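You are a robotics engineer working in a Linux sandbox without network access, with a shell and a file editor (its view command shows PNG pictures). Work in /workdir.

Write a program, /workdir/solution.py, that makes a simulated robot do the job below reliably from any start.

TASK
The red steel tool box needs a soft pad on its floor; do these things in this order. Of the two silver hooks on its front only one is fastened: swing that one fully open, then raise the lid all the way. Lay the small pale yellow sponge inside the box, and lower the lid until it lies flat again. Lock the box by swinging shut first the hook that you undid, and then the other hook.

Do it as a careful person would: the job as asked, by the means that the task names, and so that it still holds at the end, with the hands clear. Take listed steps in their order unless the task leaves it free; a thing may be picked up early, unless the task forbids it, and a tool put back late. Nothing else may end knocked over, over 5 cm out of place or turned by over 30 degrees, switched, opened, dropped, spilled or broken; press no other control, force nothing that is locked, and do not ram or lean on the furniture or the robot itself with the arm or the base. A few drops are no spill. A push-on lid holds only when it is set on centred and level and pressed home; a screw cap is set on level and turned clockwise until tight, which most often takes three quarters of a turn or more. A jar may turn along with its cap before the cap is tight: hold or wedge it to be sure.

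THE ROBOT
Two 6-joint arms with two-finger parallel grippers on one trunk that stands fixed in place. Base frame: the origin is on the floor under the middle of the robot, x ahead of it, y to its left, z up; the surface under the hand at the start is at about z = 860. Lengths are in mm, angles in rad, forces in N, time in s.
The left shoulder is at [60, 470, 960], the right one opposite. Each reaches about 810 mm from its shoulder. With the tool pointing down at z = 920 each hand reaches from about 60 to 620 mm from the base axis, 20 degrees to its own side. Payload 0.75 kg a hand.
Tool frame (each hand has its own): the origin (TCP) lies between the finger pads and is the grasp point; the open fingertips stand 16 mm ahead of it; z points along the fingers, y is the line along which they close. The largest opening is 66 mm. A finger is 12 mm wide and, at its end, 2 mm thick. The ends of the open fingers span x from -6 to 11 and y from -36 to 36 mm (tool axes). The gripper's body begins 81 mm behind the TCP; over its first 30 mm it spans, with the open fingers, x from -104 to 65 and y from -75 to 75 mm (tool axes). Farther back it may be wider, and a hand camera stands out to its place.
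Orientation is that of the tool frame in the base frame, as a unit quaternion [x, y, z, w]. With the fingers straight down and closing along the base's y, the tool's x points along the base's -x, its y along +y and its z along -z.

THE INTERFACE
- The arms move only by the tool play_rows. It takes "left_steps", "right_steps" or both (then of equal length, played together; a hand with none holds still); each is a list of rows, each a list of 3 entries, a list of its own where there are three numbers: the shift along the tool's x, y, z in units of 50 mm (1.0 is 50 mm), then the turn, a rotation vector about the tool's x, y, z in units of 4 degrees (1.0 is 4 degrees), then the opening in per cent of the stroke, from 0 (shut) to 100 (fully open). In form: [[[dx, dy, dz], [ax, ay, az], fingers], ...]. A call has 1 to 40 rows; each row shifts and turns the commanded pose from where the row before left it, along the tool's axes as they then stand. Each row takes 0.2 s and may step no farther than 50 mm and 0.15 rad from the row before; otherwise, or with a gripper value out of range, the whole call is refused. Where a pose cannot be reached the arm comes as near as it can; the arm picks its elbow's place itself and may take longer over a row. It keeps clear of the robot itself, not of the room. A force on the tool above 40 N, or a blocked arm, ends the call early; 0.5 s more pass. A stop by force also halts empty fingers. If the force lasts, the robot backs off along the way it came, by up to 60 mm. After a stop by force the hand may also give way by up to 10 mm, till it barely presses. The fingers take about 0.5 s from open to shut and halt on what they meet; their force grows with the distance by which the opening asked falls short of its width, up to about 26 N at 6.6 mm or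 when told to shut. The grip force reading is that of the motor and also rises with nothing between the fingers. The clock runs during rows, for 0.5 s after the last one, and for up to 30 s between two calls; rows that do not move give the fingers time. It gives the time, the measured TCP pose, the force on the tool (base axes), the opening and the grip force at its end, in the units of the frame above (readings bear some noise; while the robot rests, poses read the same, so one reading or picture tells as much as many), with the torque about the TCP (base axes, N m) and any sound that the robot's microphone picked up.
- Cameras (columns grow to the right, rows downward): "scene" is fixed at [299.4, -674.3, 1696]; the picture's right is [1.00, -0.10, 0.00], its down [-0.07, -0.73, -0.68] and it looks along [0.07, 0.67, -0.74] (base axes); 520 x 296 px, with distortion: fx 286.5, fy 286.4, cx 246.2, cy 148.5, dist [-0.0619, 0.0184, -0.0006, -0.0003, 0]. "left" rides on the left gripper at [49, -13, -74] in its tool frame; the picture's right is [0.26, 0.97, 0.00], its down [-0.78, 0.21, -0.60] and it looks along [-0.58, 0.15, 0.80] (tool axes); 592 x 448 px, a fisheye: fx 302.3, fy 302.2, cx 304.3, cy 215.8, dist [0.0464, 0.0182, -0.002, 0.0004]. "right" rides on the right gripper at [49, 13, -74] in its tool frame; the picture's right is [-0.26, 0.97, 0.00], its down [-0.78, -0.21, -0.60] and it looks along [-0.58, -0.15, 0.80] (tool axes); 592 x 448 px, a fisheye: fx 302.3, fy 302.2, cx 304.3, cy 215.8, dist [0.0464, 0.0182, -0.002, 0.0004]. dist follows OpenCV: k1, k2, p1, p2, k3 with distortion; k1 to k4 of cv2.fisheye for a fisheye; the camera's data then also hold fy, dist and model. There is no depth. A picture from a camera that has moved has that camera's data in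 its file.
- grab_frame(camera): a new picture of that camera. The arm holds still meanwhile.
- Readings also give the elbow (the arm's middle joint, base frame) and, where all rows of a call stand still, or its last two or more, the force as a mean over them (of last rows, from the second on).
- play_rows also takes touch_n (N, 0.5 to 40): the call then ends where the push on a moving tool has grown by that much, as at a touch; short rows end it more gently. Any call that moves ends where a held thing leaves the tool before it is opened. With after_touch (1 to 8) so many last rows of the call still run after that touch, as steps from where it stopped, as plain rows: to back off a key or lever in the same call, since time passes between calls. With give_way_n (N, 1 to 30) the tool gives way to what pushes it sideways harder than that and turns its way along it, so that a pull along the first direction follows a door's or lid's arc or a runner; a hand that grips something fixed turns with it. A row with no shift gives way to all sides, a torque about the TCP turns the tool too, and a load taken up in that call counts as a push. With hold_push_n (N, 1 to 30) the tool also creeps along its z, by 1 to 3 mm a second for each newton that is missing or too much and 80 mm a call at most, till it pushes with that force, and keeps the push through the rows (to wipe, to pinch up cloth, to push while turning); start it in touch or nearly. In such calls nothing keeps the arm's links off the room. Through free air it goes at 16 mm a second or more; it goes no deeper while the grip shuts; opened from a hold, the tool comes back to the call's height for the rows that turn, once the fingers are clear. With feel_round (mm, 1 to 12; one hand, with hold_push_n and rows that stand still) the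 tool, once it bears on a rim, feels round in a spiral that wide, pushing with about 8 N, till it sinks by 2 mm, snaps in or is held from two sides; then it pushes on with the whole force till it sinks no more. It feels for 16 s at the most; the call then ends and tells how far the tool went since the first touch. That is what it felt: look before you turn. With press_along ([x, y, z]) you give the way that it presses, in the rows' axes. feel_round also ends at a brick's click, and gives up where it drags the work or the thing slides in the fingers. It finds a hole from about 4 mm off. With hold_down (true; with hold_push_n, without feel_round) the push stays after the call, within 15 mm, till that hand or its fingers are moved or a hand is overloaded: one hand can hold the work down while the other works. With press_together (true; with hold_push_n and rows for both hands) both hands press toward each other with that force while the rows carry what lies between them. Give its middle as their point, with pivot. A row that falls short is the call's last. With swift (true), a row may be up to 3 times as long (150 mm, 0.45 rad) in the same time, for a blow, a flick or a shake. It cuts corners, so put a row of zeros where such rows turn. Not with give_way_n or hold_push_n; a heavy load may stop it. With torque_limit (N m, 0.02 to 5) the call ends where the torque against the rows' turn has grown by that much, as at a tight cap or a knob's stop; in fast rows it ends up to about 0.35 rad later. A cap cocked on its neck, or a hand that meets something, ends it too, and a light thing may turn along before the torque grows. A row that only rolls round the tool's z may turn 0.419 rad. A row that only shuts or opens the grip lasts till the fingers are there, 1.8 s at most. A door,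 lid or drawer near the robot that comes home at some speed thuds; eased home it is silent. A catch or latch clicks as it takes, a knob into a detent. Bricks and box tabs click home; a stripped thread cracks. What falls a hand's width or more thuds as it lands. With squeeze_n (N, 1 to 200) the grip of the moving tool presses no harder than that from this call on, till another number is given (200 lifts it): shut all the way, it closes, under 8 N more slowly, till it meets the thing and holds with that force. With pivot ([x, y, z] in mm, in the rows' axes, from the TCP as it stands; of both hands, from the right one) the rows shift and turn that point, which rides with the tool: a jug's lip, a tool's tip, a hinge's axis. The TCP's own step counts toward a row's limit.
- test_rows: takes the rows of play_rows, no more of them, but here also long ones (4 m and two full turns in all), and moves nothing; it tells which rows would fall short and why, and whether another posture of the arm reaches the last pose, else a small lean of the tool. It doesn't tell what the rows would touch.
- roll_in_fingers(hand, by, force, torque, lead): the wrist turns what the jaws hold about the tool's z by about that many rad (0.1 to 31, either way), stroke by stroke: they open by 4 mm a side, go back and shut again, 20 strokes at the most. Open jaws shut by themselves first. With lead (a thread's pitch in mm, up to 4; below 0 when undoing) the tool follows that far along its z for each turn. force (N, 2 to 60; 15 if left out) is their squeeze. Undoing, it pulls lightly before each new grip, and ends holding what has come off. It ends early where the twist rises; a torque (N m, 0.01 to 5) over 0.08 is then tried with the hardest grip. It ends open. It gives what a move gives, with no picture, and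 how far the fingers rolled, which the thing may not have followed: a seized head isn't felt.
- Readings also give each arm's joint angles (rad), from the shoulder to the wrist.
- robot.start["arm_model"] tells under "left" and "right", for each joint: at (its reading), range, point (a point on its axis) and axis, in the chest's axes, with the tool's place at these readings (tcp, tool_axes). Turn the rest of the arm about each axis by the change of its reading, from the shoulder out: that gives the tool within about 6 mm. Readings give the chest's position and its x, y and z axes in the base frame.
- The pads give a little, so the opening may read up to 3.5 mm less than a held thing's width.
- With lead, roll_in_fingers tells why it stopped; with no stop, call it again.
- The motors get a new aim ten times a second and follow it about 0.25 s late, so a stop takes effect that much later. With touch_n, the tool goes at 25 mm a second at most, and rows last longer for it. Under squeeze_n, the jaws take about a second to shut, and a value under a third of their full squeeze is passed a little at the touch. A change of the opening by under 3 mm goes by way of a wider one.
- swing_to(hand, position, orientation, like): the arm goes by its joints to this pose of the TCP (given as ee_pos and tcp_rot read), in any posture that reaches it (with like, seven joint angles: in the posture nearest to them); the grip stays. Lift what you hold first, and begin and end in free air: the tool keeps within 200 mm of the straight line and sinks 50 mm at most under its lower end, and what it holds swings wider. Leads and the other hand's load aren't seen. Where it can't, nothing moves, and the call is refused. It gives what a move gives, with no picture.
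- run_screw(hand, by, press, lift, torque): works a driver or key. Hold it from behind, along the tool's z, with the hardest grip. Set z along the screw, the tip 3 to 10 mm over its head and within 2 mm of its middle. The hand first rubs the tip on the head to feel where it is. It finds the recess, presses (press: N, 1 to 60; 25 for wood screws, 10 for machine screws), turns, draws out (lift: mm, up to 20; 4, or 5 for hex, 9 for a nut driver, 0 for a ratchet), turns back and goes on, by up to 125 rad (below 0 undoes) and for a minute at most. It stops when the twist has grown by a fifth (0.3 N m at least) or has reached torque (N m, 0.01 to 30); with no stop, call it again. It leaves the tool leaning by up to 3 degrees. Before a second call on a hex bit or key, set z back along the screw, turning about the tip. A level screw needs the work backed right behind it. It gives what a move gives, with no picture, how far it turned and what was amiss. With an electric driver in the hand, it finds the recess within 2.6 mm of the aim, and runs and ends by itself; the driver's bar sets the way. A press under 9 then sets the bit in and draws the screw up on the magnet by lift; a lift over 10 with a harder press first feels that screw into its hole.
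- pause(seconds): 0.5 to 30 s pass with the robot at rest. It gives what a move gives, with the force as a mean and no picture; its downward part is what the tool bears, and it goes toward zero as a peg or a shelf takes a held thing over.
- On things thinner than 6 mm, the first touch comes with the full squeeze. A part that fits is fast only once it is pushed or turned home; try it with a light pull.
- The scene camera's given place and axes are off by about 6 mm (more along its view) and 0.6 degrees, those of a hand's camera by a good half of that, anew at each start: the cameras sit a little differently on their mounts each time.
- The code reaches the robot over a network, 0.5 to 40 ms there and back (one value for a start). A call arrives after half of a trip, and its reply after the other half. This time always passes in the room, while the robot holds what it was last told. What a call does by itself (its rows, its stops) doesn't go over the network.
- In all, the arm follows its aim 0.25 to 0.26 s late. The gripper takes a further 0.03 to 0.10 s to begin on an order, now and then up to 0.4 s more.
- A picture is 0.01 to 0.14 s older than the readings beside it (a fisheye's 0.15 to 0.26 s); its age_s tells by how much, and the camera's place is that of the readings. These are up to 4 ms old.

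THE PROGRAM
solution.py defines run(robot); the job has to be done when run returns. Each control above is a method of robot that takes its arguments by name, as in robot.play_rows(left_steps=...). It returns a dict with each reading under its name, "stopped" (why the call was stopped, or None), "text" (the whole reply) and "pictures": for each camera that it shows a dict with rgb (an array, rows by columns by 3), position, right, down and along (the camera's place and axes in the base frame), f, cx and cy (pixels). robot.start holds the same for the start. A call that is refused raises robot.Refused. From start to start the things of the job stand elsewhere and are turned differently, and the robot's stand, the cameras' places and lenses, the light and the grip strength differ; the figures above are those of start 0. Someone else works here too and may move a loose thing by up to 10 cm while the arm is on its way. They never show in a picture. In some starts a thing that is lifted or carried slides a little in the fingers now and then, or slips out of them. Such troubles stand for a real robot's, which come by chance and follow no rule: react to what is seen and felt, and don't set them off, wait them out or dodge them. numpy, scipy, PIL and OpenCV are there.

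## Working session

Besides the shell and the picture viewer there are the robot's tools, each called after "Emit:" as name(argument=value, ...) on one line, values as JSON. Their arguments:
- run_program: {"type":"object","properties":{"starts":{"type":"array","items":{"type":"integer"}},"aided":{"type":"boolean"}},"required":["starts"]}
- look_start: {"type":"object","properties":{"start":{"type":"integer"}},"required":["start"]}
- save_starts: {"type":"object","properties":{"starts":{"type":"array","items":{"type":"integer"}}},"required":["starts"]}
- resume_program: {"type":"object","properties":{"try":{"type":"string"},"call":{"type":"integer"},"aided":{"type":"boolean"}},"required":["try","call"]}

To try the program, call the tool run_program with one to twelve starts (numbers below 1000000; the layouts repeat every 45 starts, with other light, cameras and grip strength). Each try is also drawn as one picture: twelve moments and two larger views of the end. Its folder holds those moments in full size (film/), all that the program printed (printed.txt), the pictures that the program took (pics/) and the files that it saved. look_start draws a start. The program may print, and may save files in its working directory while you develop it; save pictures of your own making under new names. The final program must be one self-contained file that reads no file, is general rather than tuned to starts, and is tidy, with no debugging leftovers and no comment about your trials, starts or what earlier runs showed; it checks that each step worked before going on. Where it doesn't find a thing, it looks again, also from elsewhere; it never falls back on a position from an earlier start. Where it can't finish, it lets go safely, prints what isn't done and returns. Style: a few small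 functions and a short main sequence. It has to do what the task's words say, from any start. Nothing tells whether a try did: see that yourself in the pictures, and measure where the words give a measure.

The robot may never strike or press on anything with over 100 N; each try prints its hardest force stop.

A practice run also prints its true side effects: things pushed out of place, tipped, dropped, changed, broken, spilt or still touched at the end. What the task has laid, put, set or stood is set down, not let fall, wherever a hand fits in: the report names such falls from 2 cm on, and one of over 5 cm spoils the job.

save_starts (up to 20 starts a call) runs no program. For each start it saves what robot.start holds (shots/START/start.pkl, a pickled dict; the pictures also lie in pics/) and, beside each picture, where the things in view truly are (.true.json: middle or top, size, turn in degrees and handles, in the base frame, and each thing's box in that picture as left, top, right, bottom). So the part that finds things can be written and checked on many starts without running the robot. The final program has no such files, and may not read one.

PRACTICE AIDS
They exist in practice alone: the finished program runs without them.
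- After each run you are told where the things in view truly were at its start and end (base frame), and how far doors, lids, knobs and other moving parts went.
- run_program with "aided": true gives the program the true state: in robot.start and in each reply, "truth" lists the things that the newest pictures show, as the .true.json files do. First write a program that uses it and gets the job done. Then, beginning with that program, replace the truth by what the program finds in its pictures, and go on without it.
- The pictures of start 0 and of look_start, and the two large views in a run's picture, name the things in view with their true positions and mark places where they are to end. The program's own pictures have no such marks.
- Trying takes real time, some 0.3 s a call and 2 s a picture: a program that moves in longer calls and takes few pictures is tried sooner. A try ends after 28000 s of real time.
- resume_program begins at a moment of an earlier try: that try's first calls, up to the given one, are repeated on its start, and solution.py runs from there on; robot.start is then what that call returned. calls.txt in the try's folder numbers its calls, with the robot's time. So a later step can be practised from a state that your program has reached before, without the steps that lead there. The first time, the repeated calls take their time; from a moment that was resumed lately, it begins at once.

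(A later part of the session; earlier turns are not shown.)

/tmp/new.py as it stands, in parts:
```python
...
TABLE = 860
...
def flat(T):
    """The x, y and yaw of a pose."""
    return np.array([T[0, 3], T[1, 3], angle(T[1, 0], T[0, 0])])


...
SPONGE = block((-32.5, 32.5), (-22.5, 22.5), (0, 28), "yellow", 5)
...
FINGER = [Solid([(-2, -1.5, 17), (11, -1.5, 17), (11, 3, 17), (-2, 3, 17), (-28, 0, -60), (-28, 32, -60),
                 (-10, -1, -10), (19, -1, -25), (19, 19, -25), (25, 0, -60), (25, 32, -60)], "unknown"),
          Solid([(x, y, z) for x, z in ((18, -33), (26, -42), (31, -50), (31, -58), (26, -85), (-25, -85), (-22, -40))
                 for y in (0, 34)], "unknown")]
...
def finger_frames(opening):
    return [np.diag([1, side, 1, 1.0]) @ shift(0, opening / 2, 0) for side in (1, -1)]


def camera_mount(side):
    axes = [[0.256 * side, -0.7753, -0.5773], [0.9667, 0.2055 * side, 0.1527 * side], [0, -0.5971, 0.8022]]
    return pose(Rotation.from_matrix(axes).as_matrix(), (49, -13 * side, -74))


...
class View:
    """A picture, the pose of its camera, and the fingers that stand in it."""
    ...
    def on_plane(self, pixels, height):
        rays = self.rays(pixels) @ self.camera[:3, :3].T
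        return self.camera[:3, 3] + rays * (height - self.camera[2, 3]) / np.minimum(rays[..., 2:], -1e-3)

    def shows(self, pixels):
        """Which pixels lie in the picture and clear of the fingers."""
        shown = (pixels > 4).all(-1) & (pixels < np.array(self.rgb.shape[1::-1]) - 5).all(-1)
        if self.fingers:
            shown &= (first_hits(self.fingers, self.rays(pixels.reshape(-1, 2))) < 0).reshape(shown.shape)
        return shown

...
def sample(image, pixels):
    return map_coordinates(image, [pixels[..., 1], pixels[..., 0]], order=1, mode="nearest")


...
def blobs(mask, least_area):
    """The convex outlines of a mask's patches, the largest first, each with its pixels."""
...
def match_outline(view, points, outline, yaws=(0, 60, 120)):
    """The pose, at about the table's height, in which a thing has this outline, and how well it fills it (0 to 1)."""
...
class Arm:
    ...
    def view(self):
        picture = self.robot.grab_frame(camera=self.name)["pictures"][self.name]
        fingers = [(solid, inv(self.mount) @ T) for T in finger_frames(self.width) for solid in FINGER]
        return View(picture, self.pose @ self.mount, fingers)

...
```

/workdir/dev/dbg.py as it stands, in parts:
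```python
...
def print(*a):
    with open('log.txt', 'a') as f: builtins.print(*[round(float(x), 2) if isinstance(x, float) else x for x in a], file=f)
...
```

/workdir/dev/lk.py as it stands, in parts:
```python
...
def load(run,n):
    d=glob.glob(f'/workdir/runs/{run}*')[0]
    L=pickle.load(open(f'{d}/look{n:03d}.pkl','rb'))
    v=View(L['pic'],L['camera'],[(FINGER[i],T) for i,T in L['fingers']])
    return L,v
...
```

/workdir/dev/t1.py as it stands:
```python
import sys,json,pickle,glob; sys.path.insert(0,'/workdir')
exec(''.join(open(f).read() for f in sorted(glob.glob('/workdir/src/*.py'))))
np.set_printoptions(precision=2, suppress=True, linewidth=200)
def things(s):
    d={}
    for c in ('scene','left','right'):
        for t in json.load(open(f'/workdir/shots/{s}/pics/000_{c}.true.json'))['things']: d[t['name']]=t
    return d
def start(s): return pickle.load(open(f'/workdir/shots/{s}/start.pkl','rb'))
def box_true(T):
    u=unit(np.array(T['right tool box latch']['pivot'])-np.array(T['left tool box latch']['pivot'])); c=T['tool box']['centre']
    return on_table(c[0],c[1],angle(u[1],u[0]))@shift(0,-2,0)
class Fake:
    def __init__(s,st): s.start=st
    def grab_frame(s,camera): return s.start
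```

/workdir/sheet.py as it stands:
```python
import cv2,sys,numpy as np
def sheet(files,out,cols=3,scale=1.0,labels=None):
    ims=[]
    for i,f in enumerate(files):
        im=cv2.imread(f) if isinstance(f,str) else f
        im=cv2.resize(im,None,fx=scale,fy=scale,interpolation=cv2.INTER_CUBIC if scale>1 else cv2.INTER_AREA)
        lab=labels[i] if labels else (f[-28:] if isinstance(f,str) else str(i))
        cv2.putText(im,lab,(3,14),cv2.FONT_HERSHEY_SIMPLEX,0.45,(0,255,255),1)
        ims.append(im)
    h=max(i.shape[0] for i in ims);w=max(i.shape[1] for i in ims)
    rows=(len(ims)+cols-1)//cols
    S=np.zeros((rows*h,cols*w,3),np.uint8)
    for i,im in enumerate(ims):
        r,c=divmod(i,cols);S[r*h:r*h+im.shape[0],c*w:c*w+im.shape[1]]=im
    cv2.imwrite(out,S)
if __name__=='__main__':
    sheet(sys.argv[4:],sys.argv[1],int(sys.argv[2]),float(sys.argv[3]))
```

```bash
cd /workdir && cat src/6_job.py
```

```text
# ---------------------------------------------------------------- the job

class Job:
    """The two arms, what is known of the box and the sponge, and the steps of the work."""

    def __init__(self, robot):
        self.robot, self.arms = robot, {1: Arm(robot, "left"), -1: Arm(robot, "right")}
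        self.scene_camera = self.box = self.sponge = self.fastened = None
        self.home = self.edge = self.track = self.stations = None
        self.station, self.busy = 0, list(self.arms.values())
        self.touched_box = self.touched_sponge = self.had_setback = False

    # ------------------------------------------------------------ seeing

    def scene_view(self):
        return View(self.robot.grab_frame(camera="scene")["pictures"]["scene"], self.scene_camera)

    def follow_box(self):
        """Note where the scene camera shows the box now, unless an arm hides it."""
        view = self.scene_view()
        seen, agree = fit_box(view, self.box, self.box.pose, (10, 10, 0.5, 0.1, 0.1, 3), (12, 8, 5, 3, 3))
        dbg_scene(self, view, seen, agree) #DBG
        if agree.sum() > 70:
            self.box.pose = on_table(*flat(seen))

    def look(self, arm, doubt, must_see=True):
        """Learn from a hand's picture where that hand is; the doubt scales how far off it may be."""
        view, spread, reaches = arm.view(), doubt * np.repeat([3, 0.5], 3), (70, 40, 20, 10, 5, 3, 3)
        fits = [fit_box(view, self.box, arm.pose, spread, reaches[n:]) for n in ((2, 3, 0) if doubt > 1 else (2, 3))]
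        seen, agree = max(fits, key=lambda fit: fit[1].sum())
        dbg_look(self, arm, view, seen, agree) #DBG
        hand = self.box.pose @ inv(seen) @ arm.pose
        if agree.sum() >= max(30, len(agree) / 2) and norm((hand - arm.pose)[:3, 3]) < 55:
            arm.learn(hand)
            view.camera = arm.pose @ arm.mount
        elif must_see or len(agree) > 70:
            raise Trouble(f"the {arm.name} camera does not show the box where it was expected")
        return view

    def overview(self, arm, must_see):
        if arm.rest is not arm.lookout:
            self.travel(self.take(arm.side), arm.lookout)
        return self.look(arm, 5, must_see)

    def survey(self):
        """Find the box and its lid anew with all three cameras, and the sponge if they show it."""
        self.park()
        scene, first = self.scene_view(), not self.touched_box
        lids, yaws = ([0], (0, 60, 120)) if first else ([0, LID_OPEN], [flat(self.box.pose)[2]])
        place, fill, lid = max(((*find_box(scene, lid, yaws), lid) for lid in lids), key=lambda match: match[1])
        if fill < 0.5:
            raise Trouble("the box was not found")
        box = Box(on_table(*flat(place)), lid, [None, None] if first else self.box.hooks)
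        spread = (15, 15, 6, 0.6, 0.6, 5) if first else (15, 15, 1, 0.1, 0.1, 5)
        seen, agree = fit_box(scene, box, box.pose, spread, (25, 15, 8, 5, 3, 3))
        print('survey', round(fill, 2), lid, flat(seen).round(1), agree.mean().round(2)) #DBG
        if agree.sum() < 70:
            raise Trouble("the box was not seen clearly")
        self.box, box.pose = box, on_table(*flat(seen))
        self.scene_camera = scene.camera = box.pose @ inv(seen) @ scene.camera
        hand_views = [self.overview(arm, must_see=first) for arm in self.arms.values()]
        turned = Box(box.pose @ turn("z", 180), 0, box.hooks)
        if first: print('front', front_evidence(hand_views, box), front_evidence(hand_views, turned)) #DBG
        if first and front_evidence(hand_views, turned) > front_evidence(hand_views, box):
            self.box = turned
        self.sponge = find_sponge([scene, *hand_views])
        return [scene, *hand_views]

    def views_from_above(self):
        """Look down on the table from one place after another."""
        for side, twist in itertools.product((-1, 1), (-25, -75)):
            arm = self.take(side)
            self.travel(arm, links(side, np.array([-60 * side, 5, 48, 0, 120, twist * side]))[2])
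            yield arm.view()

    def seek_sponge(self):
        """Look for the sponge if its place is not known."""
        views = self.views_from_above()
        while self.sponge is None:
            view = next(views, None)
            if view is None:
                raise Trouble("the sponge was not found")
            self.sponge = find_sponge([view])

    def measure_hook(self, view, index):
        self.box.hooks[index] = hook_angle(view, self.box, index)
        print('hook', index, self.box.hooks[index]) #DBG
        if self.box.hooks[index] is None:
            raise Trouble("a hook could not be made out")
        return self.box.hooks[index]

    # ------------------------------------------------------------ getting there

    def travel(self, arm, goal):
        arm.travel(goal, TABLE + (355 if self.box and self.box.lid else 255))

    def park(self, but=None):
        for arm in [arm for arm in self.busy if arm is not but]:
            self.travel(arm, arm.rest)
            arm.grip(STROKE)
            self.busy.remove(arm)

    def take(self, side):
        """The arm on that side; the other one goes out of the way."""
        self.park(but=self.arms[side])
        self.busy = [self.arms[side]]
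        return self.arms[side]

    def choose(self, plan, motion=np.eye(4)):
        """The arm and the path that suit a plan best, where the box may make a motion on the way."""
        strain, side, path = easiest(self.box.pose @ motion, plan)
        print('plan', side, round(strain, 2), joints_for(side, self.box.pose @ motion @ path)[1].max().round(), path[1, :3, 2].round(2), path[-2, :3, 2].round(2)) #DBG
        if strain > STRAIN_LIMIT:
            raise Trouble("no arm can reach the work")
        return self.take(side), path

    def approach(self, plan, motion=np.eye(4)):
        """Bring a hand to the first pose of a plan, and look at the box from there."""
        (arm, path), planned = self.choose(plan, motion), self.box.pose
        self.travel(arm, planned @ path[0])
        self.follow_box()
        if norm((self.box.pose - planned)[:3, 3]) > 25:
            raise Trouble("the box has been moved")
        return arm, path, self.look(arm, 3)

    def home_in(self, arm, target, tolerance):
        """Move to a pose in the box's frame, and look and correct until the hand is there."""
        for _ in range(3):
            arm.move(self.box.pose @ target, 6)
            self.look(arm, 1, must_see=False)
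            print('   off', ((inv(self.box.pose) @ arm.pose)[:3, 3] - target[:3, 3]).round(1)) #DBG
            if norm((self.box.pose @ target - arm.pose)[:3, 3]) < tolerance:
                break
        self.touched_box = True

    # ------------------------------------------------------------ handling

    def pinch(self, arm, path, opening, tolerance):
        """Go on from the path's first pose and take hold of the handle or the pin."""
        arm.grip(opening)
        self.home_in(arm, path[1] @ shift(0, 0, -28), tolerance)
        arm.move(self.box.pose @ path[1], 5)
        width = arm.grip(0)
        print('pinch', width, ((inv(self.box.pose) @ arm.pose)[:3, 3] - path[1, :3, 3]).round(1)) #DBG
        if not 2.5 < width < 15:
            raise Trouble("the fingers shut on nothing that they should hold")

    def carry(self, arm, poses, steps, resting=False):
        """Take what is held through the poses. If the way stays blocked, take it back, unless it rests on the table."""
        held, way, at = arm.width, np.concatenate([[arm.pose], poses]), 0
        for _ in range(3):
            with suppress(Trouble):
                arm.move(poses[at:], np.broadcast_to(steps, len(poses))[at:])
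            print('carried', arm.width, (arm.pose - poses[-1])[:3, 3].round(1)) #DBG
            if arm.width < held / 2:
                raise Trouble("the fingers lost their hold")
            gaps = norm((way - arm.pose)[:, :3, 3], axis=1)
            if gaps[-1] < 18:
                return
            at = gaps[:-1].argmin()
        if not resting:
            arm.move(way[at::-1])
        raise Trouble("the way was blocked")

    def sweep(self, arm, path):
        """Go along the box's front pose by pose, making up for the drift toward it or away from it."""
        drift = 0
        for target in path:
            arm.move(self.box.pose @ shift(0, -drift, 0) @ target, 4)
            drift = np.clip(drift + 0.7 * (inv(self.box.pose) @ arm.pose - target)[1, 3], -4, 4)
            SW.append(round((inv(self.box.pose) @ arm.pose - target)[1, 3], 1)) #DBG
        print('sweep', *SW); SW.clear() #DBG

    def withdraw(self, arm, opening, target):
        """Open the fingers that far, rocking the hand if they stick, and draw back to the target."""
        for rock in (10, -20):
            if arm.grip(opening) < opening - 8:
                print('stuck', arm.width) #DBG
                arm.move(arm.pose @ turn("y", rock), 4)
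        arm.move(target)
        arm.grip(STROKE)

    # ------------------------------------------------------------ moving the box

    def plan_track(self):
        """Choose the box's way past the sponge, and where on it the box has to stand for the hooks and for the lid."""
        hook_plans, options = [hook_plan(index, goal) for index in (0, 1) for goal in (0, HOOK_OPEN)], []
        for swivel in (0, 12, 24):
            track = clear_track(self.home, self.sponge, self.edge, swivel)
            options.append((*choose_stations(track, hook_plans, self.sponge), track))
            if options[-1][0] < 1:
                break
        strain, *self.stations, self.track = min(options, key=lambda option: option[0])
        print('track', self.edge, self.track.round().tolist(), round(strain, 2), self.stations) #DBG
        if self.station < 2:  # the box is not past the sponge yet
            self.station = 0

    def mind_sponge(self, goal):
        """Plan another track if the sponge has been put where the box would run into it."""
        sponge = find_sponge([self.scene_view(), *(arm.view() for arm in self.arms.values() if arm not in self.busy)])
        if sponge is not None:
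            gaps = clearance(np.array([self.box.pose, *between(self.box.pose, goal, 20, 5)]), sponge)
            print('mind', gaps[0].round(), gaps.min().round(), (sponge - self.sponge)[:2, 3].round()) #DBG
            if gaps.min() < min(30, gaps[0] - 10):
                self.sponge = sponge
                self.plan_track()
                raise Trouble("the sponge lies in the box's way")

    def slide(self, goal):
        """Slide the box by its handle; gripped beside its middle, it turns on the way."""
        for attempt in range(4):
            x, y, yaw = flat(inv(self.box.pose) @ on_table(*goal))
            if np.hypot(x, y) < 18:
                return
            if attempt == 3 or self.box.lid:
                raise Trouble("the box cannot be slid to where it should stand")
            offset = np.clip(np.radians(yaw) * BOX_GYRATION ** 2 * y / (x ** 2 + y ** 2 + 50 ** 2), -30, 30)
            motion = shift(x, y, 0) @ turn("z", np.degrees(offset * y / BOX_GYRATION ** 2))
            arm, path, _ = self.approach(slide_plan(offset), np.array([np.eye(4)] * 2 + [motion] * 2))
            if not self.touched_sponge:
                self.mind_sponge(self.box.pose @ motion)
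            self.pinch(arm, path, 40, 4)
            before = self.box.pose #DBG
            self.box.pose = on_table(*goal[:2], flat(self.box.pose @ motion)[2])
            end = self.box.pose @ path[1]
            self.carry(arm, np.array([shift(8 * unit((end - arm.pose)[:3, 3])) @ end, end]), 10, resting=True)
            self.withdraw(arm, 40, self.box.pose @ path[-1])
            self.follow_box()
            print('slid', np.round([x, y, yaw]), 'offset', round(offset), 'got', flat(inv(before) @ self.box.pose).round(1)) #DBG

    def go_to(self, station):
        """Slide the box along its track, corner by corner."""
        corners = [corner for corner in (1, 2) if (corner - self.station) * (corner - station) < 0]
        for stop in sorted([*corners, station], key=lambda stop: abs(stop - self.station)):
            self.slide(point_on(self.track, stop))
            self.station = stop

    def make_room(self, sponge):
        """If no arm can fetch the sponge from the table, slide the box to a better place for that."""
        strain = easiest(self.box.pose, sponge_plan(inv(self.box.pose) @ sponge))[0]
        if strain > STRAIN_LIMIT and clearance(self.box.pose, sponge) > 0:
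            print('make room', strain) #DBG
            self.plan_track()
            self.swing_lid(0)
            self.swing_lid(LID_OPEN)

    # ------------------------------------------------------------ the steps

    def prepare(self):
        views = self.survey()
        self.home, self.edge = flat(self.box.pose), table_edge(views, self.box)
        self.seek_sponge()
        self.plan_track()

    def unhook(self):
        if self.fastened is None:
            self.go_to(self.stations[0])
            _, _, view = self.approach(hook_plan(0, HOOK_OPEN))
            self.fastened = int(self.measure_hook(view, 0) > HOOK_OPEN / 3)
        self.swing_hook(self.fastened, HOOK_OPEN)

    def swing_hook(self, index, goal):
        self.go_to(self.stations[0])
        for attempt in range(3):
            arm, path, _ = self.approach(hook_plan(index, goal, attempt))
            arm.grip(0)
            self.home_in(arm, path[1] @ shift(0, 0, -14), 3)
            self.box.hooks[index] = None
            self.sweep(arm, path[1:-1])
            print('pushed', ((inv(self.box.pose) @ arm.pose)[:3, 3] - path[-2, :3, 3]).round(1)) #DBG
            self.withdraw(arm, 0, self.box.pose @ np.array([path[-3], path[-1]]))
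            self.follow_box()
            if abs(self.measure_hook(self.look(arm, 2), index) - goal) < 2 + attempt:
                self.box.hooks[index] = goal
                return
        raise Trouble("the hook did not swing all the way")

    def swing_lid(self, goal):
        if self.box.lid == goal:
            return
        if goal == LID_OPEN:
            self.go_to(self.stations[1])
        arm, path, _ = self.approach(lid_plan(self.box.lid, goal))
        self.pinch(arm, path, 26, 1.5)
        arc = np.array([*path[2:-1], shift(0, 0, 0 if goal else -3) @ path[-2]])
        self.carry(arm, self.box.pose @ arc, [8] * (len(arc) - 3) + [2 if goal else 1] * 3)
        self.box.lid = goal
        self.withdraw(arm, 26, self.box.pose @ path[-1])
        self.follow_box()
        self.look(arm, 3)

    def hover_over_sponge(self):
        """Bring a hand over the sponge; gives the arm and its path, fitted to where the sponge is seen from there."""
        for _ in range(4):
            self.seek_sponge()
            planned = on_table(*flat(self.sponge))
            self.make_room(planned)
            arm, path = self.choose(sponge_plan(inv(self.box.pose) @ planned))
            path = self.box.pose @ path
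            self.travel(arm, path[0])
            self.sponge = find_sponge([arm.view()])
            if self.sponge is None:
                raise Trouble("the sponge is not where it was")
            arm.learn(shift(0, 0, TABLE - self.sponge[2, 3]) @ arm.pose)  # its size tells how high the hand is
            x, y, yaw = flat(inv(planned) @ self.sponge)
            yaw = (yaw + 90) % 180 - 90
            print('hover', np.round([x, y, yaw, self.sponge[2, 3] - TABLE])) #DBG
            if np.hypot(x, y) < 20 and abs(yaw) < 15:
                path[:3] = planned @ shift(x, y, 0) @ turn("z", yaw) @ inv(planned) @ path[:3]
                return arm, path
        raise Trouble("the sponge could not be pinned down")

    def lay_sponge(self):
        self.swing_lid(LID_OPEN)
        try:
            arm, path = self.hover_over_sponge()
        except Trouble:
            if self.touched_sponge and any(yellow_area(view, self.box) > 1200 for view in self.views_from_above()):
                print("The sponge slipped into the box and lies out of the fingers' reach there.")
                return
            raise
        self.touched_sponge = True
        arm.move(path[:2], 6)
        width = arm.grip(0, 5)
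        print('width', width) #DBG
        if not 8 < width < 55:
            raise Trouble("the fingers missed the sponge")
        self.carry(arm, path[2:8], 10)
        self.withdraw(arm, STROKE, path[8])
        area = yellow_area(arm.view(), self.box)
        arm.move(path[9:])
        print('laid', area) #DBG
        if area < 1200:
            raise Trouble("the sponge is not seen in the box")

    # ------------------------------------------------------------ setbacks

    def recover(self):
        """Let go, draw back and find everything anew."""
        for arm in self.busy:
            if arm.opening < STROKE or arm.pose[2, 3] < TABLE + 200:
                self.withdraw(arm, np.clip(2.5 * arm.width, arm.opening, STROKE), arm.pose @ shift(0, 0, -45))
        if self.touched_box:
            self.survey()
        else:
            self.prepare()
        self.had_setback = False

    def persist(self, step):
        """Do a named step, trying again after a setback; tells whether it got done."""
        name, action = step
        for _ in range(4):
            try:
                if self.had_setback:
                    self.recover()
                print('==', name) #DBG
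                action()
                return True
            except (Trouble, self.robot.Refused) as trouble:
                print(f"Setback, trying to {name}: {trouble}")
                self.had_setback = True
        return False


def run(robot):
    job = Job(robot)
    dbg_start(job) #DBG
    work = [("find the box and the sponge", job.prepare),
            ("open the fastened hook", job.unhook),
            ("raise the lid", lambda: job.swing_lid(LID_OPEN)),
            ("lay the sponge in the box", job.lay_sponge),
            ("lower the lid", lambda: job.swing_lid(0)),
            ("shut the hook that was undone", lambda: job.swing_hook(job.fastened, 0)),
            ("shut the other hook", lambda: job.swing_hook(1 - job.fastened, 0))]
    clearing_up = [("put the box back", lambda: job.go_to(0)), ("draw the hands back", job.park)]
    not_done = [*itertools.dropwhile(job.persist, work), *itertools.filterfalse(job.persist, clearing_up)]
    print("Not done: " + "; ".join(name for name, _ in not_done) if not_done else "Done.")
```

```bash
cd /workdir && cat dev/v.py && ls dev && ls runs | tail -30 && cat dev/regrip.py
```

```text
import sys; sys.argv=['x']
exec(open('/workdir/dev/lk.py').read())
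def sc(run,n,k=2,crop=None):
    d=glob.glob(f'/workdir/runs/{run}*')[0]
    L=pickle.load(open(f'{d}/scene{n:03d}.pkl','rb'))
    im=cv2.resize(L['pic']['rgb'][...,::-1],None,fx=k,fy=k,interpolation=cv2.INTER_CUBIC)
    if crop: im=im[int(crop[1]*k):int(crop[3]*k),int(crop[0]*k):int(crop[2]*k)]
    return im,L
ag.py
base.py
basin.py
bench.py
bench2.py
bshow.py
cal.py
dbg.py
dims.py
dims2.py
dq.py
e1.py
e2.py
e3.py
e4.py
e5.py
e_pad.py
faults.py
faults2.py
fingerfit.py
fit0.py
fo.py
fr.py
geo.py
hov.py
lk.py
m2.py
m3.py
margin.py
mk.sh
pl.py
regrip.py
s1.py
sm.py
spongesheet.py
sub.py
t1.py
v.py
vis0.py
x1.py
022_start2
022_start23
022_start26
022_start4
022_start5
022_start7
022_start8
023_start112
023_start113
023_start114
023_start115
023_start116
023_start117
023_start118
023_start119
023_start120
023_start121
023_start122
023_start123
024_start119
025_start1
025_start20
025_start29
025_start37
025_start39
025_start5
026_start20
027_start5
028_start5
029_start20
import sys; sys.argv0=list(sys.argv)
exec(open('/workdir/dev/v.py').read())
import re
for d in sorted(sum([glob.glob(f'/workdir/runs/{r}_*') for r in sys.argv0[1:]],[])):
    log=open(d+'/log.txt').read()
    if 'pinch 11' not in log or '025_start29' in d: continue
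    F=pickle.load(open(d+'/follows.pkl','rb')); pt=lambda f,k: apply(links(f['side'],f[k])[2],[(2,0,10.5)])[0]
    ups=[f for f,n in zip(F,F[1:]) if abs(pt(f,'got')[2]-1184)<22 and f['side']==n['side'] and abs(norm(pt(n,'got')-pt(f,'got'))-55)<9 and pt(n,'got')[2]>pt(f,'got')[2]+15]
    if not ups: sys.stdout.write(d+' none\n'); continue
    u=ups[0]; R=links(u['side'],u['got'])[2][:3,:3]
    g=[R.T@(pt(f,'got')-pt(u,'got')) for f in F if f['clock']>u['clock'] and f['side']==u['side'] and norm(pt(f,'got')-pt(u,'got'))<14]
    rows=[(l.split()[0],np.array(re.findall(r'-?\d+\.?\d*',l)[1:],float)) for l in log.split('\n') if l.startswith(('pinch 11','carried 11'))]
    # box yaw about -90: base x ~ box y
    car=[r[1] for r in rows if r[0]=='carried'][0]; pin=[r[1] for r in rows if r[0]=='pinch']
    sys.stdout.write(f"{d[14:]:13s} s{u['side']:2d} pinch0 {pin[0]} carried {car} pinch1 {pin[-1]} regrip {[x.round(1).tolist() for x in g]}\n")
```

```bash
cd /workdir && cat dev/dbg.py dev/faults2.py dev/sm.py; ls runs/025_start29/pics | head -50; ls shots/0 shots/0/*
```

```text
import pickle, time
import builtins
def print(*a):
    with open('log.txt', 'a') as f: builtins.print(*[round(float(x), 2) if isinstance(x, float) else x for x in a], file=f)
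np.set_printoptions(suppress=True, linewidth=200, legacy='1.25')
LOOKS = []
def dbg_start(job):
    robot = job.robot
    class Spy:
        start = robot.start; Refused = robot.Refused
        def __getattr__(s, k):
            def call(**kw):
                r = getattr(robot, k)(**kw); Spy.last = r
                if k == 'play_rows':
                    h = 'left' if 'left_steps' in kw else 'right'
                    CALLS.append((r['clock'], h, len(kw[h + '_steps']), r[h + '_ft_force'], r[h + '_gripper_width'], r[h + '_ee_pos']))
                    if r.get('sound') or 'thud' in r['text'] or 'click' in r['text']: print('   sound', r['clock'], r.get('sound') or [l for l in r['text'].split('\n') if 'thud' in l or 'click' in l])
                    if 'short' in r['text']: print('   SHORT', r['clock'], [l[:200] for l in r['text'].split('\n') if 'short' in l])
                    if r['stopped']: print('   STOP', r['clock'], r['stopped'], r[h + '_ft_force'])
                    if norm(r[h + '_ft_force']) > 28: print('   F', r['clock'], r[h + '_ft_force'])
                return r
            return call
    job.robot = Spy()
    for a in job.arms.values(): a.robot = job.robot
CALLS = []
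def dbg_look(job, arm, view, seen, agree):
    r = job.robot.last; tr = {t['name']: t for t in r.get('truth', [])} if hasattr(job.robot, 'last') else {}
    d = inv(job.box.pose) @ seen; tcp = (inv(seen) @ arm.pose)[:3, 3] - (inv(job.box.pose) @ arm.pose)[:3, 3]
    n = len(LOOKS)
    LOOKS.append(dict(name=arm.name, camera=view.camera, fingers=[(FINGER.index(s), T) for s, T in view.fingers], prior=job.box.pose, seen=seen, lid=job.box.lid, hooks=list(job.box.hooks), mount=arm.mount, pose=arm.pose, pic=view.picture, truth=tr, agree=agree))
    with open(f'look{n:03d}.pkl', 'wb') as f: pickle.dump(LOOKS[-1], f)
    if VERBOSE: print(f'  look{n}', arm.name[0], f'{agree.sum()}/{len(agree)}', tcp.round(1), spin_of(d).round(1), *[f"{k.split()[0] if 'latch' in k else 'lid'}={t['now']}" for k, t in tr.items() if 'tool box' in k and 'now' in t])

FOLLOWS = []
def dbg_follow(arm, start, want):
    FOLLOWS.append(dict(side=arm.side, start=start, want=want, heading=arm.heading.copy(), aim=joints_for(arm.side, arm.aim)[0], got=arm.joints, clock=CALLS[-1][0], rows=CALLS[-1][2], force=CALLS[-1][3], errors=arm.errors))
    with open('follows.pkl', 'wb') as f: pickle.dump(FOLLOWS, f)
SCENES = []
def dbg_scene(job, view, seen, agree):
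    tr = {t['name']: t for t in job.robot.last.get('truth', [])}
    SCENES.append(0)
    with open(f'scene{len(SCENES):03d}.pkl', 'wb') as f: pickle.dump(dict(camera=view.camera, fingers=[], prior=job.box.pose, seen=seen, lid=job.box.lid, hooks=list(job.box.hooks), pic=view.picture, truth=tr, agree=agree), f)
    if VERBOSE: print(f'  scene{len(SCENES)} {agree.sum()}/{len(agree)}', flat(inv(job.box.pose) @ seen).round(1), (flat(seen)[:2] - tr['tool box']['centre'][:2]).round(1) if 'tool box' in tr else '')
SW = []
def dbg_lid(job, arm):
    r = job.robot.grab_frame(camera=arm.name)
    print('   held lid', *[t['now'] for t in r.get('truth', []) if t['name'] == 'tool box lid'])
FAULTS = {24: ('lay', 0, -90), 534: ('lay', 60, -60), 77: ('near', 0, 0), 152: ('early', -60, 75), 929: ('early', -65, 70), 413: ('early', -60, 75)}
_lay, _unhook, _init = Job.lay_sponge, Job.unhook, Job.__init__
def init(self, robot):
    _init(self, robot); x = robot.start['pictures']['scene']['position'][0]
    self.fault = FAULTS[min(FAULTS, key=lambda k: abs(k - x))]; print('FAULT', *self.fault)
def shove(self, dx, dy):
    self.fault = (None,); old = on_table(*flat(self.sponge)); B = inv(self.box.pose)
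    def plan(a, b):
        lean, flip = combinations(range(-36, 37, 12), (0, 180))
        g = shift(0, 0, 18) @ turn("y", lean) @ turn("z", flip) @ DOWN @ shift(-3, 0, -5)
        up = shift(0, 0, 25)
        return make_plan(np.concatenate([B @ a @ g, up @ B @ a @ g, up @ B @ b @ g, shift(0, 0, 2) @ B @ b @ g], 1), (lean / 120) ** 2, self.box.lid, 70)
    new = shift(dx, dy, 0) @ old
    st = strains(-1, self.box.pose, plan(old, new)); path = self.box.pose @ plan(old, new).paths[st.argmin()]
    arm = self.take(-1); self.travel(arm, path[0])
    seen = find_sponge([arm.view()]); arm.learn(shift(0, 0, TABLE - seen[2, 3]) @ arm.pose)
    path = shift(*(seen - old)[:2, 3], 0) @ path
    arm.move(path[:2], 6); arm.grip(0, 5); arm.move(path[2:5], 6); self.withdraw(arm, STROKE, path[5]); self.park()
    print('SHOVED', dx, dy, st.min(), 'clearance', float(clearance(self.box.pose, new)))
def lay(self):
    if self.fault[0] == 'lay': shove(self, *self.fault[1:])
    if self.fault[0] == 'near':
        goal = apply(self.box.pose, [(244, 0, 0)])[0]; d = goal[:2] - self.sponge[:2, 3]; shove(self, *d)
    return _lay(self)
def unhook(self):
    if self.fault[0] == 'early': shove(self, *self.fault[1:])
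    return _unhook(self)
Job.__init__, Job.lay_sponge, Job.unhook = init, lay, unhook
import sys,glob,re
for d in sorted(glob.glob(f'/workdir/runs/{sys.argv[1]}*')):
    print('##',d.split('/')[-1]); step=''; out=[]
    L=open(d+'/log.txt').read().split('\n')
    for l in L:
        w=l.split()
        if not w: continue
        nums=[float(x) for x in re.findall(r'-?\d+\.?\d*',l)]
        if w[0]=='==': step=''.join(x[:5] for x in w[1:] if x!='the')[:14]; continue
        if w[0].startswith('look'):
            a,b=map(int,w[2].split('/'))
            if a/max(b,1)>0.65 and a>36: continue
        elif w[0].startswith('scene'):
            if nums[1]>110 and (max(map(abs,nums[3:5]))<8): continue
        elif w[0]=='mount':
            if nums[-1]>0.75: continue
        elif w[0]=='survey':
            if step.startswith('find'): continue
        elif w[0]=='front':
            if abs(nums[0]-nums[1])>0.08: continue
        elif w[0]=='sponge':
            if nums[0]>0.74: continue
        elif w[0] in('edge','off','pushed','width'): continue
        elif w[0]=='hook':
            if len(nums)>1 and min(abs(nums[1]),abs(nums[1]-60))<2: continue
        elif w[0]=='hover':
            if max(map(abs,nums))<12: continue
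        elif w[0]=='track': l=f'track {nums[-3:]}'
        elif w[0]=='plan':
            if nums[1]<0.7: continue
            l=l[:20]
        elif w[0]=='pinch':
            if max(map(abs,nums[1:]))<4: continue
        elif w[0]=='carried':
            if max(map(abs,nums[1:]))<9: continue
        elif w[0]=='slid':
            if max(abs(nums[0]-nums[4]),abs(nums[1]-nums[5]))<14 and abs(nums[2]-nums[6])<4: continue
        elif w[0]=='sweep':
            if max(map(abs,nums))<3.5: continue
        elif w[0]=='laid':
            if nums[0]>2000: continue
        elif w[0]=='held':
            if not nums or min(abs(nums[0]),abs(nums[0]-105))<1 or nums[0]>80: continue
        elif w[0]=='F':
            if sum(x*x for x in nums[1:])**.5<33: continue
        print('  ',step,l.strip()[:150])
000_left.json
000_left.png
000_right.json
000_right.png
000_scene.json
000_scene.png
006_scene.json
006_scene.png
007_left.json
007_left.png
008_right.json
008_right.png
011_scene.json
011_scene.png
012_left.json
012_left.png
013_scene.json
013_scene.png
014_right.json
014_right.png
018_left.json
018_left.png
027_scene.json
027_scene.png
031_scene.json
031_scene.png
032_left.json
032_left.png
033_scene.json
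033_scene.png
034_right.json
034_right.png
038_left.json
038_left.png
047_scene.json
047_scene.png
051_scene.json
051_scene.png
052_left.json
052_left.png
053_scene.json
053_scene.png
054_right.json
054_right.png
058_left.json
058_left.png
067_scene.json
067_scene.png
070_scene.json
070_scene.png
shots/0/start.pkl

shots/0:
pics
start.pkl

shots/0/pics:
000_left.json
000_left.png
000_left.true.json
000_right.json
000_right.png
000_right.true.json
000_scene.json
000_scene.png
000_scene.true.json
```

```bash
cd /workdir && cat dev/lk.py; cat dev/hov.py; cat runs/025_start29/pics/196_right.json; cat shots/0/pics/000_scene.true.json | head -60; nproc
```

```text
exec(open('/workdir/dev/t1.py').read())
from sheet import sheet
def load(run,n):
    d=glob.glob(f'/workdir/runs/{run}*')[0]
    L=pickle.load(open(f'{d}/look{n:03d}.pkl','rb'))
    v=View(L['pic'],L['camera'],[(FINGER[i],T) for i,T in L['fingers']])
    return L,v
def draw(v,box,col,im,k):
    e=inv(v.camera)@box.pose
    for s,T in box.parts():
        p,_=s.outline(inv(e@T)[:3,3],3 if s.colour=='red' else 1.5)
        if len(p):
            for q in v.project(apply(e@T,p)): cv2.circle(im,tuple(((q+.5)*k-.5).round().astype(int).tolist()),0 if k<2 else 1,col,-1)
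def show(run,n,k=1,crop=None,prior=True,gain=1):
    L,v=load(run,n)
    im=cv2.resize(np.clip(L['pic']['rgb'][...,::-1]*float(gain),0,255).astype(np.uint8),None,fx=k,fy=k,interpolation=cv2.INTER_CUBIC)
    if prior: draw(v,Box(L['prior'],L['lid'],L['hooks']),(255,255,0),im,k)
    if prior is not None: draw(v,Box(L['seen'],L['lid'],L['hooks']),(0,255,0),im,k)
    if crop: im=im[int(crop[1]*k):int(crop[3]*k),int(crop[0]*k):int(crop[2]*k)]
    return im
if __name__=='__main__' and len(sys.argv)>2:
    ns=[int(a) for a in sys.argv[2:]]
    sheet([show(sys.argv[1],n) for n in ns],'/tmp/a.png',3 if len(ns)>4 else 2,1,[str(n) for n in ns])
exec(open('/workdir/dev/v.py').read())
import os
def hovers():
    for d in sorted(glob.glob('/workdir/runs/01[78]*')+glob.glob('/workdir/runs/02*')):
        if not os.path.exists(d+'/follows.pkl'): continue
        Ls=[pickle.load(open(f,'rb')) for f in sorted(glob.glob(d+'/look*.pkl'))]
        F=pickle.load(open(d+'/follows.pkl','rb'))
        for f in sorted(glob.glob(d+'/pics/*right.png')+glob.glob(d+'/pics/*left.png'))[2:]:
            J=json.load(open(f[:-3]+'json'))
            if not 930<J['position'][2]<1040: continue
            im=cv2.imread(f)[...,::-1]
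            if any((im==L['pic']['rgb']).all() for L in Ls): continue
            name=f.split('_')[-1][:-4]; side=1 if name=='left' else -1
            mount=[L['mount'] for L in Ls if L['name']==name][0]
            k=min((k for k in F if k['side']==side),key=lambda k:norm((links(side,k['got'])[2]@camera_mount(side))[:3,3]-J['position']))
            P=shift(k['errors'][6:])@links(side,k['got']+k['errors'][:6])[2]
            J['rgb']=im
            v=View(J,P@mount,[(s,inv(mount)@T) for T in finger_frames(66) for s in FINGER])
            n=int(d.split('start')[1]); c=things(n%45)['waxing sponge']['centre']
            if norm(P[:2,3]-c[:2])>90: continue
            nxt=F[[id(x) for x in F].index(id(k))+1]
            yield d.split('/')[-1]+' '+os.path.basename(f)[:3],v,P,np.array(c),nxt
{"position": [462.2, -326.4, 945.8], "right": [-0.9864, 0.0093, 0.1644], "down": [0.164, 0.1467, 0.9755], "along": [-0.015, 0.9891, -0.1462], "f": 302.3, "cx": 304.3, "cy": 215.8, "fy": 302.2, "dist": [0.0464, 0.0182, -0.002, 0.0004], "model": "fisheye", "age_s": 0.214}{"time_s": 0.0, "things": [{"name": "left tool box latch", "centre": [383.0, 28.0, 974.0], "handles": [[372.0, 26.0, 998.0]], "moves": "turns", "axis": [0.99, -0.17, 0.0], "pivot": [386.0, 33.0, 945.0], "now": 0.0, "shut_open": [0.0, 60.0], "box": [246, 128, 252, 147]}, {"name": "tool box lid", "centre": [470.0, -103.0, 1017.0], "handles": [[470.0, -103.0, 1060.0]], "moves": "turns", "axis": [0.17, 0.99, 0.0], "pivot": [571.0, -120.0, 980.0], "now": -0.0, "shut_open": [0.0, 105.0], "box": [244, 113, 323, 223]}, {"name": "waxing sponge", "centre": [350.0, -370.0, 874.0], "corners": [[377.0, -398.0, 877.0], [366.0, -334.0, 877.0], [322.0, -342.0, 877.0], [334.0, -406.0, 877.0]], "top_z": 888.0, "box": [244, 250, 266, 278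]}, {"name": "tool box", "centre": [472.0, -103.0, 922.0], "size": [400.0, 209.0, 124.0], "yaw": -100.0, "tilt": 0, "foot_top_z": [860.0, 984.0], "box": [247, 216, 319, 241]}, {"name": "right tool box latch", "centre": [339.0, -231.0, 955.0], "handles": [[325.0, -252.0, 963.0]], "moves": "turns", "axis": [0.99, -0.17, 0.0], "pivot": [345.0, -204.0, 945.0], "now": 60.0, "shut_open": [0.0, 60.0], "box": [239, 197, 248, 216]}, {"name": "steel bench block", "centre": [530.0, 470.0, 870.0], "size": [100.0, 100.0, 20.0], "yaw": -97.0, "tilt": 0, "foot_top_z": [860.0, 880.0], "box": [260, 80, 282, 95]}, {"name": "wooden vee block", "centre": [515.0, 330.0, 876.0], "size": [100.0, 80.0, 32.0], "yaw": -86.0, "tilt": 0, "foot_top_z": [860.0, 892.0], "box": [261, 94, 284, 114]}]}2
```

```bash
cd /workdir && cat dev/t1.py && cat > dev/spb.py <<'EOF'
import sys; A=list(sys.argv)
exec(open('/workdir/dev/v.py').read())
import os
def cands(view):
    for least in (0.09,0.13):
        for outline, pixels in blobs(view.yellowness > least, 30):
            middle = view.on_plane(pixels.mean(0), TABLE + 14)
            distance = norm(middle - view.camera[:3, 3])
            size = np.sqrt(len(pixels)) * distance / view.focal[0]
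            if 35 < size < 90 and norm(middle[:2]) < 800 and view.shows(outline[:, 0]).all():
                place, fill = match_outline(view, SPONGE.points, outline)
                shades = sample(view.rgb[..., 1], pixels); ref=np.percentile(view.rgb[..., 1], 80)
                yield dict(place=flat(place), z=place[2,3]-TABLE, fill=fill, sol=len(pixels) / cv2.contourArea(outline), p=np.percentile(shades,[40,60,75,90])/ref, d=distance, size=size, yel=np.median(sample(view.yellowness,pixels)), px=pixels.mean(0))
out=[]
files=[]
for n in range(50): files+=[(n,f) for f in sorted(glob.glob(f'/workdir/shots/{n}/pics/*.png'))]
for d in sorted(glob.glob('/workdir/runs/02[135]_*')):
    n=int(d.split('start')[1])
    for f in sorted(glob.glob(d+'/pics/*.png')):
        num=int(os.path.basename(f)[:3]); J=json.load(open(f[:-3]+'json'))
        if num==0: continue
        if num<16 or ('scene' not in f and (J['position'][2]>1250 or (J['position'][2]<1040 and norm(np.array(J['position'][:2])-things(n%45)['waxing sponge']['centre'][:2])<260))): files.append((n,f))
part=int(A[1])
for n,f in files[part::2]:
    J=json.load(open(f[:-3]+'json')); J['rgb']=cv2.imread(f)[...,::-1]
    name=f.split('_')[-1][:-4]
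    fingers=[] if name=='scene' else [(s,inv(camera_mount(1 if name=='left' else -1))@T) for T in finger_frames(66) for s in FINGER]
    v=View(J,None,fingers)
    out.append((n,f,things(n%45)['waxing sponge']['centre'],list(cands(v))))
pickle.dump(out,open(f'/tmp/spb{part}.pkl','wb')); print(len(out))
EOF
(timeout 560 python3 dev/spb.py 0 & timeout 560 python3 dev/spb.py 1; wait)
```

```text
import sys,json,pickle,glob; sys.path.insert(0,'/workdir')
exec(''.join(open(f).read() for f in sorted(glob.glob('/workdir/src/*.py'))))
np.set_printoptions(precision=2, suppress=True, linewidth=200)
def things(s):
    d={}
    for c in ('scene','left','right'):
        for t in json.load(open(f'/workdir/shots/{s}/pics/000_{c}.true.json'))['things']: d[t['name']]=t
    return d
def start(s): return pickle.load(open(f'/workdir/shots/{s}/start.pkl','rb'))
def box_true(T):
    u=unit(np.array(T['right tool box latch']['pivot'])-np.array(T['left tool box latch']['pivot'])); c=T['tool box']['centre']
    return on_table(c[0],c[1],angle(u[1],u[0]))@shift(0,-2,0)
class Fake:
    def __init__(s,st): s.start=st
    def grab_frame(s,camera): return s.start
215
215
```

```bash
cd /workdir && cat > /tmp/an.py <<'EOF'
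import pickle,numpy as np
np.set_printoptions(precision=2,suppress=True,linewidth=200)
O=pickle.load(open('/tmp/spb0.pkl','rb'))+pickle.load(open('/tmp/spb1.pkl','rb'))
T=[];F=[]
for n,f,c,C in O:
    moved='025_' in f
    true=[k for k in C if np.hypot(*(k['place'][:2]-c[:2]))<(140 if moved else 60)]
    false=[k for k in C if not any(k is t for t in true)]
    sc=lambda k,i,r=1.2:k['fill']*k['sol']*min(k['p'][i]/r,1)
    if true:
        k=max(true,key=lambda k:sc(k,2)); T.append((max(sc(k,0) for k in true),sc(k,2),f,k))
    for k in false: F.append((sc(k,0),sc(k,2),f,k))
print(len(T),len(F))
fmt=lambda r:f"{r[0]:.2f} {r[1]:.2f} {r[2][14:]:38s} fill {r[3]['fill']:.2f} sol {r[3]['sol']:.2f} p {r[3]['p']} d {r[3]['d']:.0f} yel {r[3]['yel']:.2f} z {r[3]['z']:.0f} at {r[3]['place'][:2].round()}"
print('true, lowest'); 
for r in sorted(T,key=lambda r:r[0])[:22]: print(fmt(r))
print('false, highest')
for r in sorted(F,key=lambda r:-r[1])[:25]: print(fmt(r))
EOF
python3 /tmp/an.py
```

```text
255 478
true, lowest
0.24 0.38 /31/pics/000_right.png                 fill 0.69 sol 0.55 p [0.75 0.99 1.2  1.24] d 447 yel 0.18 z -6 at [ 393. -206.]
0.33 0.60 /2/pics/000_scene.png                  fill 0.63 sol 0.94 p [0.64 0.98 1.38 1.65] d 1328 yel 0.16 z -3 at [ 348. -150.]
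0.43 0.90 025_start29/pics/204_right.png         fill 0.92 sol 0.98 p [0.57 1.26 1.43 1.44] d 132 yel 0.19 z -16 at [ 448. -183.]
0.43 0.91 025_start29/pics/211_right.png         fill 0.92 sol 0.98 p [0.57 1.23 1.42 1.44] d 135 yel 0.19 z -15 at [ 449. -184.]
0.43 0.90 025_start29/pics/219_right.png         fill 0.92 sol 0.98 p [0.58 1.24 1.38 1.38] d 131 yel 0.19 z -15 at [ 448. -187.]
0.54 0.90 025_start29/pics/196_right.png         fill 0.92 sol 0.99 p [0.72 1.36 1.43 1.44] d 133 yel 0.19 z -10 at [ 449. -189.]
0.60 0.60 /27/pics/000_scene.png                 fill 0.60 sol 0.99 p [1.44 1.67 1.83 1.86] d 1744 yel 0.15 z -3 at [ 321. -390.]
0.60 0.78 /38/pics/000_scene.png                 fill 0.80 sol 0.97 p [0.9  1.39 1.61 1.66] d 1300 yel 0.18 z -6 at [ 360. -179.]
0.63 0.63 023_start117/pics/015_right.png        fill 0.65 sol 0.97 p [1.62 1.64 1.64 1.65] d 458 yel 0.18 z -11 at [ 350. -407.]
0.64 0.81 025_start29/pics/007_left.png          fill 0.83 sol 0.98 p [0.89 1.32 1.57 1.7 ] d 696 yel 0.16 z -6 at [363. -68.]
0.69 0.69 /31/pics/000_scene.png                 fill 0.74 sol 0.93 p [1.36 1.52 1.58 1.62] d 1373 yel 0.15 z -3 at [ 398. -203.]
0.69 0.93 025_start29/pics/131_left.png          fill 0.95 sol 0.98 p [0.89 1.42 1.67 1.69] d 183 yel 0.17 z -11 at [ 448. -169.]
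0.70 0.78 025_start20/pics/028_left.png          fill 0.80 sol 0.96 p [1.08 1.57 1.73 1.78] d 813 yel 0.17 z -6 at [ 282. -249.]
0.70 0.70 /9/pics/000_scene.png                  fill 0.72 sol 0.97 p [1.54 1.64 1.65 1.66] d 1375 yel 0.15 z -4 at [ 425. -363.]
0.70 0.94 023_start113/pics/119_right.png        fill 0.96 sol 0.98 p [0.9  1.22 1.25 1.29] d 152 yel 0.19 z 7 at [ 352. -182.]
0.71 0.77 025_start20/pics/039_left.png          fill 0.81 sol 0.94 p [1.12 1.55 1.67 1.72] d 814 yel 0.17 z -6 at [ 282. -249.]
0.73 0.94 025_start39/pics/127_right.png         fill 0.95 sol 0.99 p [0.87 1.42 1.49 1.49] d 150 yel 0.17 z 8 at [ 361. -169.]
0.74 0.93 021_start55/pics/117_right.png         fill 0.95 sol 0.98 p [0.95 1.24 1.29 1.32] d 163 yel 0.21 z 8 at [ 399. -231.]
0.75 0.79 /19/pics/000_scene.png                 fill 0.83 sol 0.95 p [1.15 1.27 1.32 1.36] d 1002 yel 0.20 z 6 at [ 344. -277.]
0.76 0.96 023_start120/pics/114_right.png        fill 0.97 sol 0.98 p [0.95 1.24 1.27 1.31] d 156 yel 0.18 z 10 at [ 351. -176.]
0.76 0.94 023_start112/pics/119_right.png        fill 0.96 sol 0.98 p [0.95 1.25 1.29 1.31] d 153 yel 0.17 z 7 at [ 399. -331.]
0.76 0.76 /8/pics/000_scene.png                  fill 0.80 sol 0.95 p [1.45 1.5  1.51 1.53] d 1009 yel 0.18 z -2 at [ 348. -142.]
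false, highest
0.89 0.89 023_start114/pics/142_right.png        fill 0.91 sol 0.98 p [1.98 2.09 2.14 2.2 ] d 179 yel 0.19 z 13 at [354. -56.]
0.89 0.89 025_start20/pics/155_right.png         fill 0.92 sol 0.97 p [2.18 2.27 2.28 2.3 ] d 603 yel 0.19 z -2 at [311. -53.]
0.89 0.89 021_start56/pics/128_right.png         fill 0.91 sol 0.98 p [1.88 2.07 2.14 2.24] d 182 yel 0.21 z 10 at [351. -36.]
0.88 0.88 023_start118/pics/108_right.png        fill 0.90 sol 0.98 p [2.66 2.77 2.81 2.89] d 179 yel 0.17 z 6 at [303.  42.]
0.88 0.88 023_start118/pics/108_right.png        fill 0.89 sol 0.98 p [2.68 2.78 2.81 2.9 ] d 179 yel 0.17 z 5 at [303.  43.]
0.88 0.88 025_start1/pics/187_right.png          fill 0.89 sol 0.98 p [1.98 2.21 2.24 2.28] d 169 yel 0.17 z 5 at [307. -45.]
0.87 0.87 021_start56/pics/128_right.png         fill 0.89 sol 0.98 p [1.92 2.08 2.15 2.24] d 183 yel 0.21 z 7 at [350. -33.]
0.87 0.87 023_start114/pics/142_right.png        fill 0.89 sol 0.98 p [2.01 2.09 2.15 2.2 ] d 180 yel 0.19 z 10 at [354. -53.]
0.87 0.87 025_start5/pics/035_left.png           fill 0.89 sol 0.97 p [1.33 1.62 1.67 1.7 ] d 667 yel 0.17 z 5 at [258. -62.]
0.86 0.86 025_start1/pics/187_right.png          fill 0.89 sol 0.98 p [2.02 2.22 2.24 2.29] d 169 yel 0.17 z 3 at [306. -43.]
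0.86 0.86 023_start116/pics/128_right.png        fill 0.88 sol 0.98 p [2.02 2.1  2.15 2.23] d 164 yel 0.16 z 5 at [297.   5.]
0.86 0.86 025_start20/pics/155_right.png         fill 0.88 sol 0.97 p [2.22 2.27 2.29 2.3 ] d 604 yel 0.19 z -7 at [313. -46.]
0.85 0.85 023_start116/pics/128_right.png        fill 0.87 sol 0.98 p [2.04 2.11 2.16 2.23] d 164 yel 0.17 z 4 at [297.   7.]
0.68 0.81 025_start20/pics/039_left.png          fill 0.85 sol 0.96 p [1.   1.47 1.65 1.72] d 813 yel 0.16 z -2 at [ 280. -241.]
0.74 0.81 025_start20/pics/058_left.png          fill 0.84 sol 0.97 p [1.09 1.69 1.97 2.01] d 813 yel 0.17 z -2 at [ 280. -241.]
0.65 0.80 025_start20/pics/028_left.png          fill 0.83 sol 0.97 p [0.98 1.46 1.71 1.77] d 812 yel 0.17 z -2 at [ 280. -242.]
0.79 0.79 025_start20/pics/154_left.png          fill 0.82 sol 0.96 p [1.92 2.07 2.08 2.09] d 652 yel 0.16 z -9 at [299. -42.]
0.73 0.73 /2/pics/000_scene.png                  fill 0.86 sol 0.84 p [1.23 1.33 1.44 1.55] d 1882 yel 0.16 z 1 at [509. 573.]
0.70 0.70 /12/pics/000_scene.png                 fill 0.80 sol 0.88 p [1.23 1.29 1.43 1.58] d 1327 yel 0.16 z -1 at [523. 347.]
0.35 0.70 021_start64/pics/119_right.png         fill 0.90 sol 0.98 p [0.48 0.83 0.95 1.05] d 725 yel 0.13 z -12 at [504. 406.]
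0.67 0.67 025_start20/pics/154_left.png          fill 0.70 sol 0.97 p [2.03 2.08 2.08 2.09] d 654 yel 0.16 z -8 at [299. -46.]
0.59 0.67 023_start121/pics/011_scene.png        fill 0.81 sol 0.84 p [1.05 1.12 1.18 1.36] d 1470 yel 0.17 z 4 at [566. 484.]
0.66 0.67 /12/pics/000_scene.png                 fill 0.77 sol 0.87 p [1.2  1.29 1.41 1.57] d 1332 yel 0.15 z 7 at [520. 346.]
0.33 0.65 023_start116/pics/119_right.png        fill 0.94 sol 0.89 p [0.48 0.64 0.93 1.09] d 694 yel 0.14 z 7 at [461. 257.]
0.62 0.65 /4/pics/000_scene.png                  fill 0.72 sol 0.89 p [1.16 1.29 1.39 1.52] d 1808 yel 0.16 z 4 at [496. 519.]
```

```bash
cd /workdir && cat >> /tmp/an.py <<'EOF'
import cv2,sys; sys.path.insert(0,'/workdir')
from sheet import sheet
ims=[];names=[]
seen=set()
for r in sorted(F,key=lambda r:-r[1]):
    if r[3]['place'][1]<100 and r[3]['place'][1]>-260 and r[3]['place'][0]<400: continue
    if r[2] in seen: continue
    seen.add(r[2]); im=cv2.imread(r[2]); x,y=r[3]['px'].astype(int); im=cv2.copyMakeBorder(im,40,40,40,40,0)[y:y+80,x:x+80]
    ims.append(cv2.resize(im,None,fx=2.5,fy=2.5,interpolation=cv2.INTER_CUBIC)); names.append(f"{r[0]:.2f} {r[1]:.2f}"); print(fmt(r))
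    if len(ims)==12: break
sheet(ims,'/tmp/a.png',6,1,names)
EOF
python3 /tmp/an.py | tail -12
```

```text
0.73 0.73 /2/pics/000_scene.png                  fill 0.86 sol 0.84 p [1.23 1.33 1.44 1.55] d 1882 yel 0.16 z 1 at [509. 573.]
0.70 0.70 /12/pics/000_scene.png                 fill 0.80 sol 0.88 p [1.23 1.29 1.43 1.58] d 1327 yel 0.16 z -1 at [523. 347.]
0.35 0.70 021_start64/pics/119_right.png         fill 0.90 sol 0.98 p [0.48 0.83 0.95 1.05] d 725 yel 0.13 z -12 at [504. 406.]
0.59 0.67 023_start121/pics/011_scene.png        fill 0.81 sol 0.84 p [1.05 1.12 1.18 1.36] d 1470 yel 0.17 z 4 at [566. 484.]
0.33 0.65 023_start116/pics/119_right.png        fill 0.94 sol 0.89 p [0.48 0.64 0.93 1.09] d 694 yel 0.14 z 7 at [461. 257.]
0.62 0.65 /4/pics/000_scene.png                  fill 0.72 sol 0.89 p [1.16 1.29 1.39 1.52] d 1808 yel 0.16 z 4 at [496. 519.]
0.60 0.64 021_start61/pics/007_left.png          fill 0.71 sol 0.89 p [1.13 1.21 1.26 1.55] d 605 yel 0.15 z 0 at [526. 338.]
0.63 0.63 /38/pics/000_scene.png                 fill 0.76 sol 0.84 p [1.25 1.41 1.5  1.64] d 1860 yel 0.15 z -2 at [522. 549.]
0.31 0.63 025_start29/pics/120_right.png         fill 0.92 sol 0.91 p [0.44 0.62 0.9  1.1 ] d 611 yel 0.16 z -8 at [505. 419.]
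0.58 0.63 /8/pics/000_scene.png                  fill 0.79 sol 0.80 p [1.1  1.23 1.36 1.48] d 1541 yel 0.16 z -1 at [512. 590.]
0.32 0.63 021_start61/pics/125_right.png         fill 0.89 sol 0.91 p [0.47 0.69 0.92 1.05] d 697 yel 0.12 z -12 at [528. 268.]
0.63 0.63 021_start65/pics/009_left.png          fill 0.71 sol 0.88 p [1.22 1.31 1.36 1.65] d 605 yel 0.14 z 1 at [530. 357.]
```

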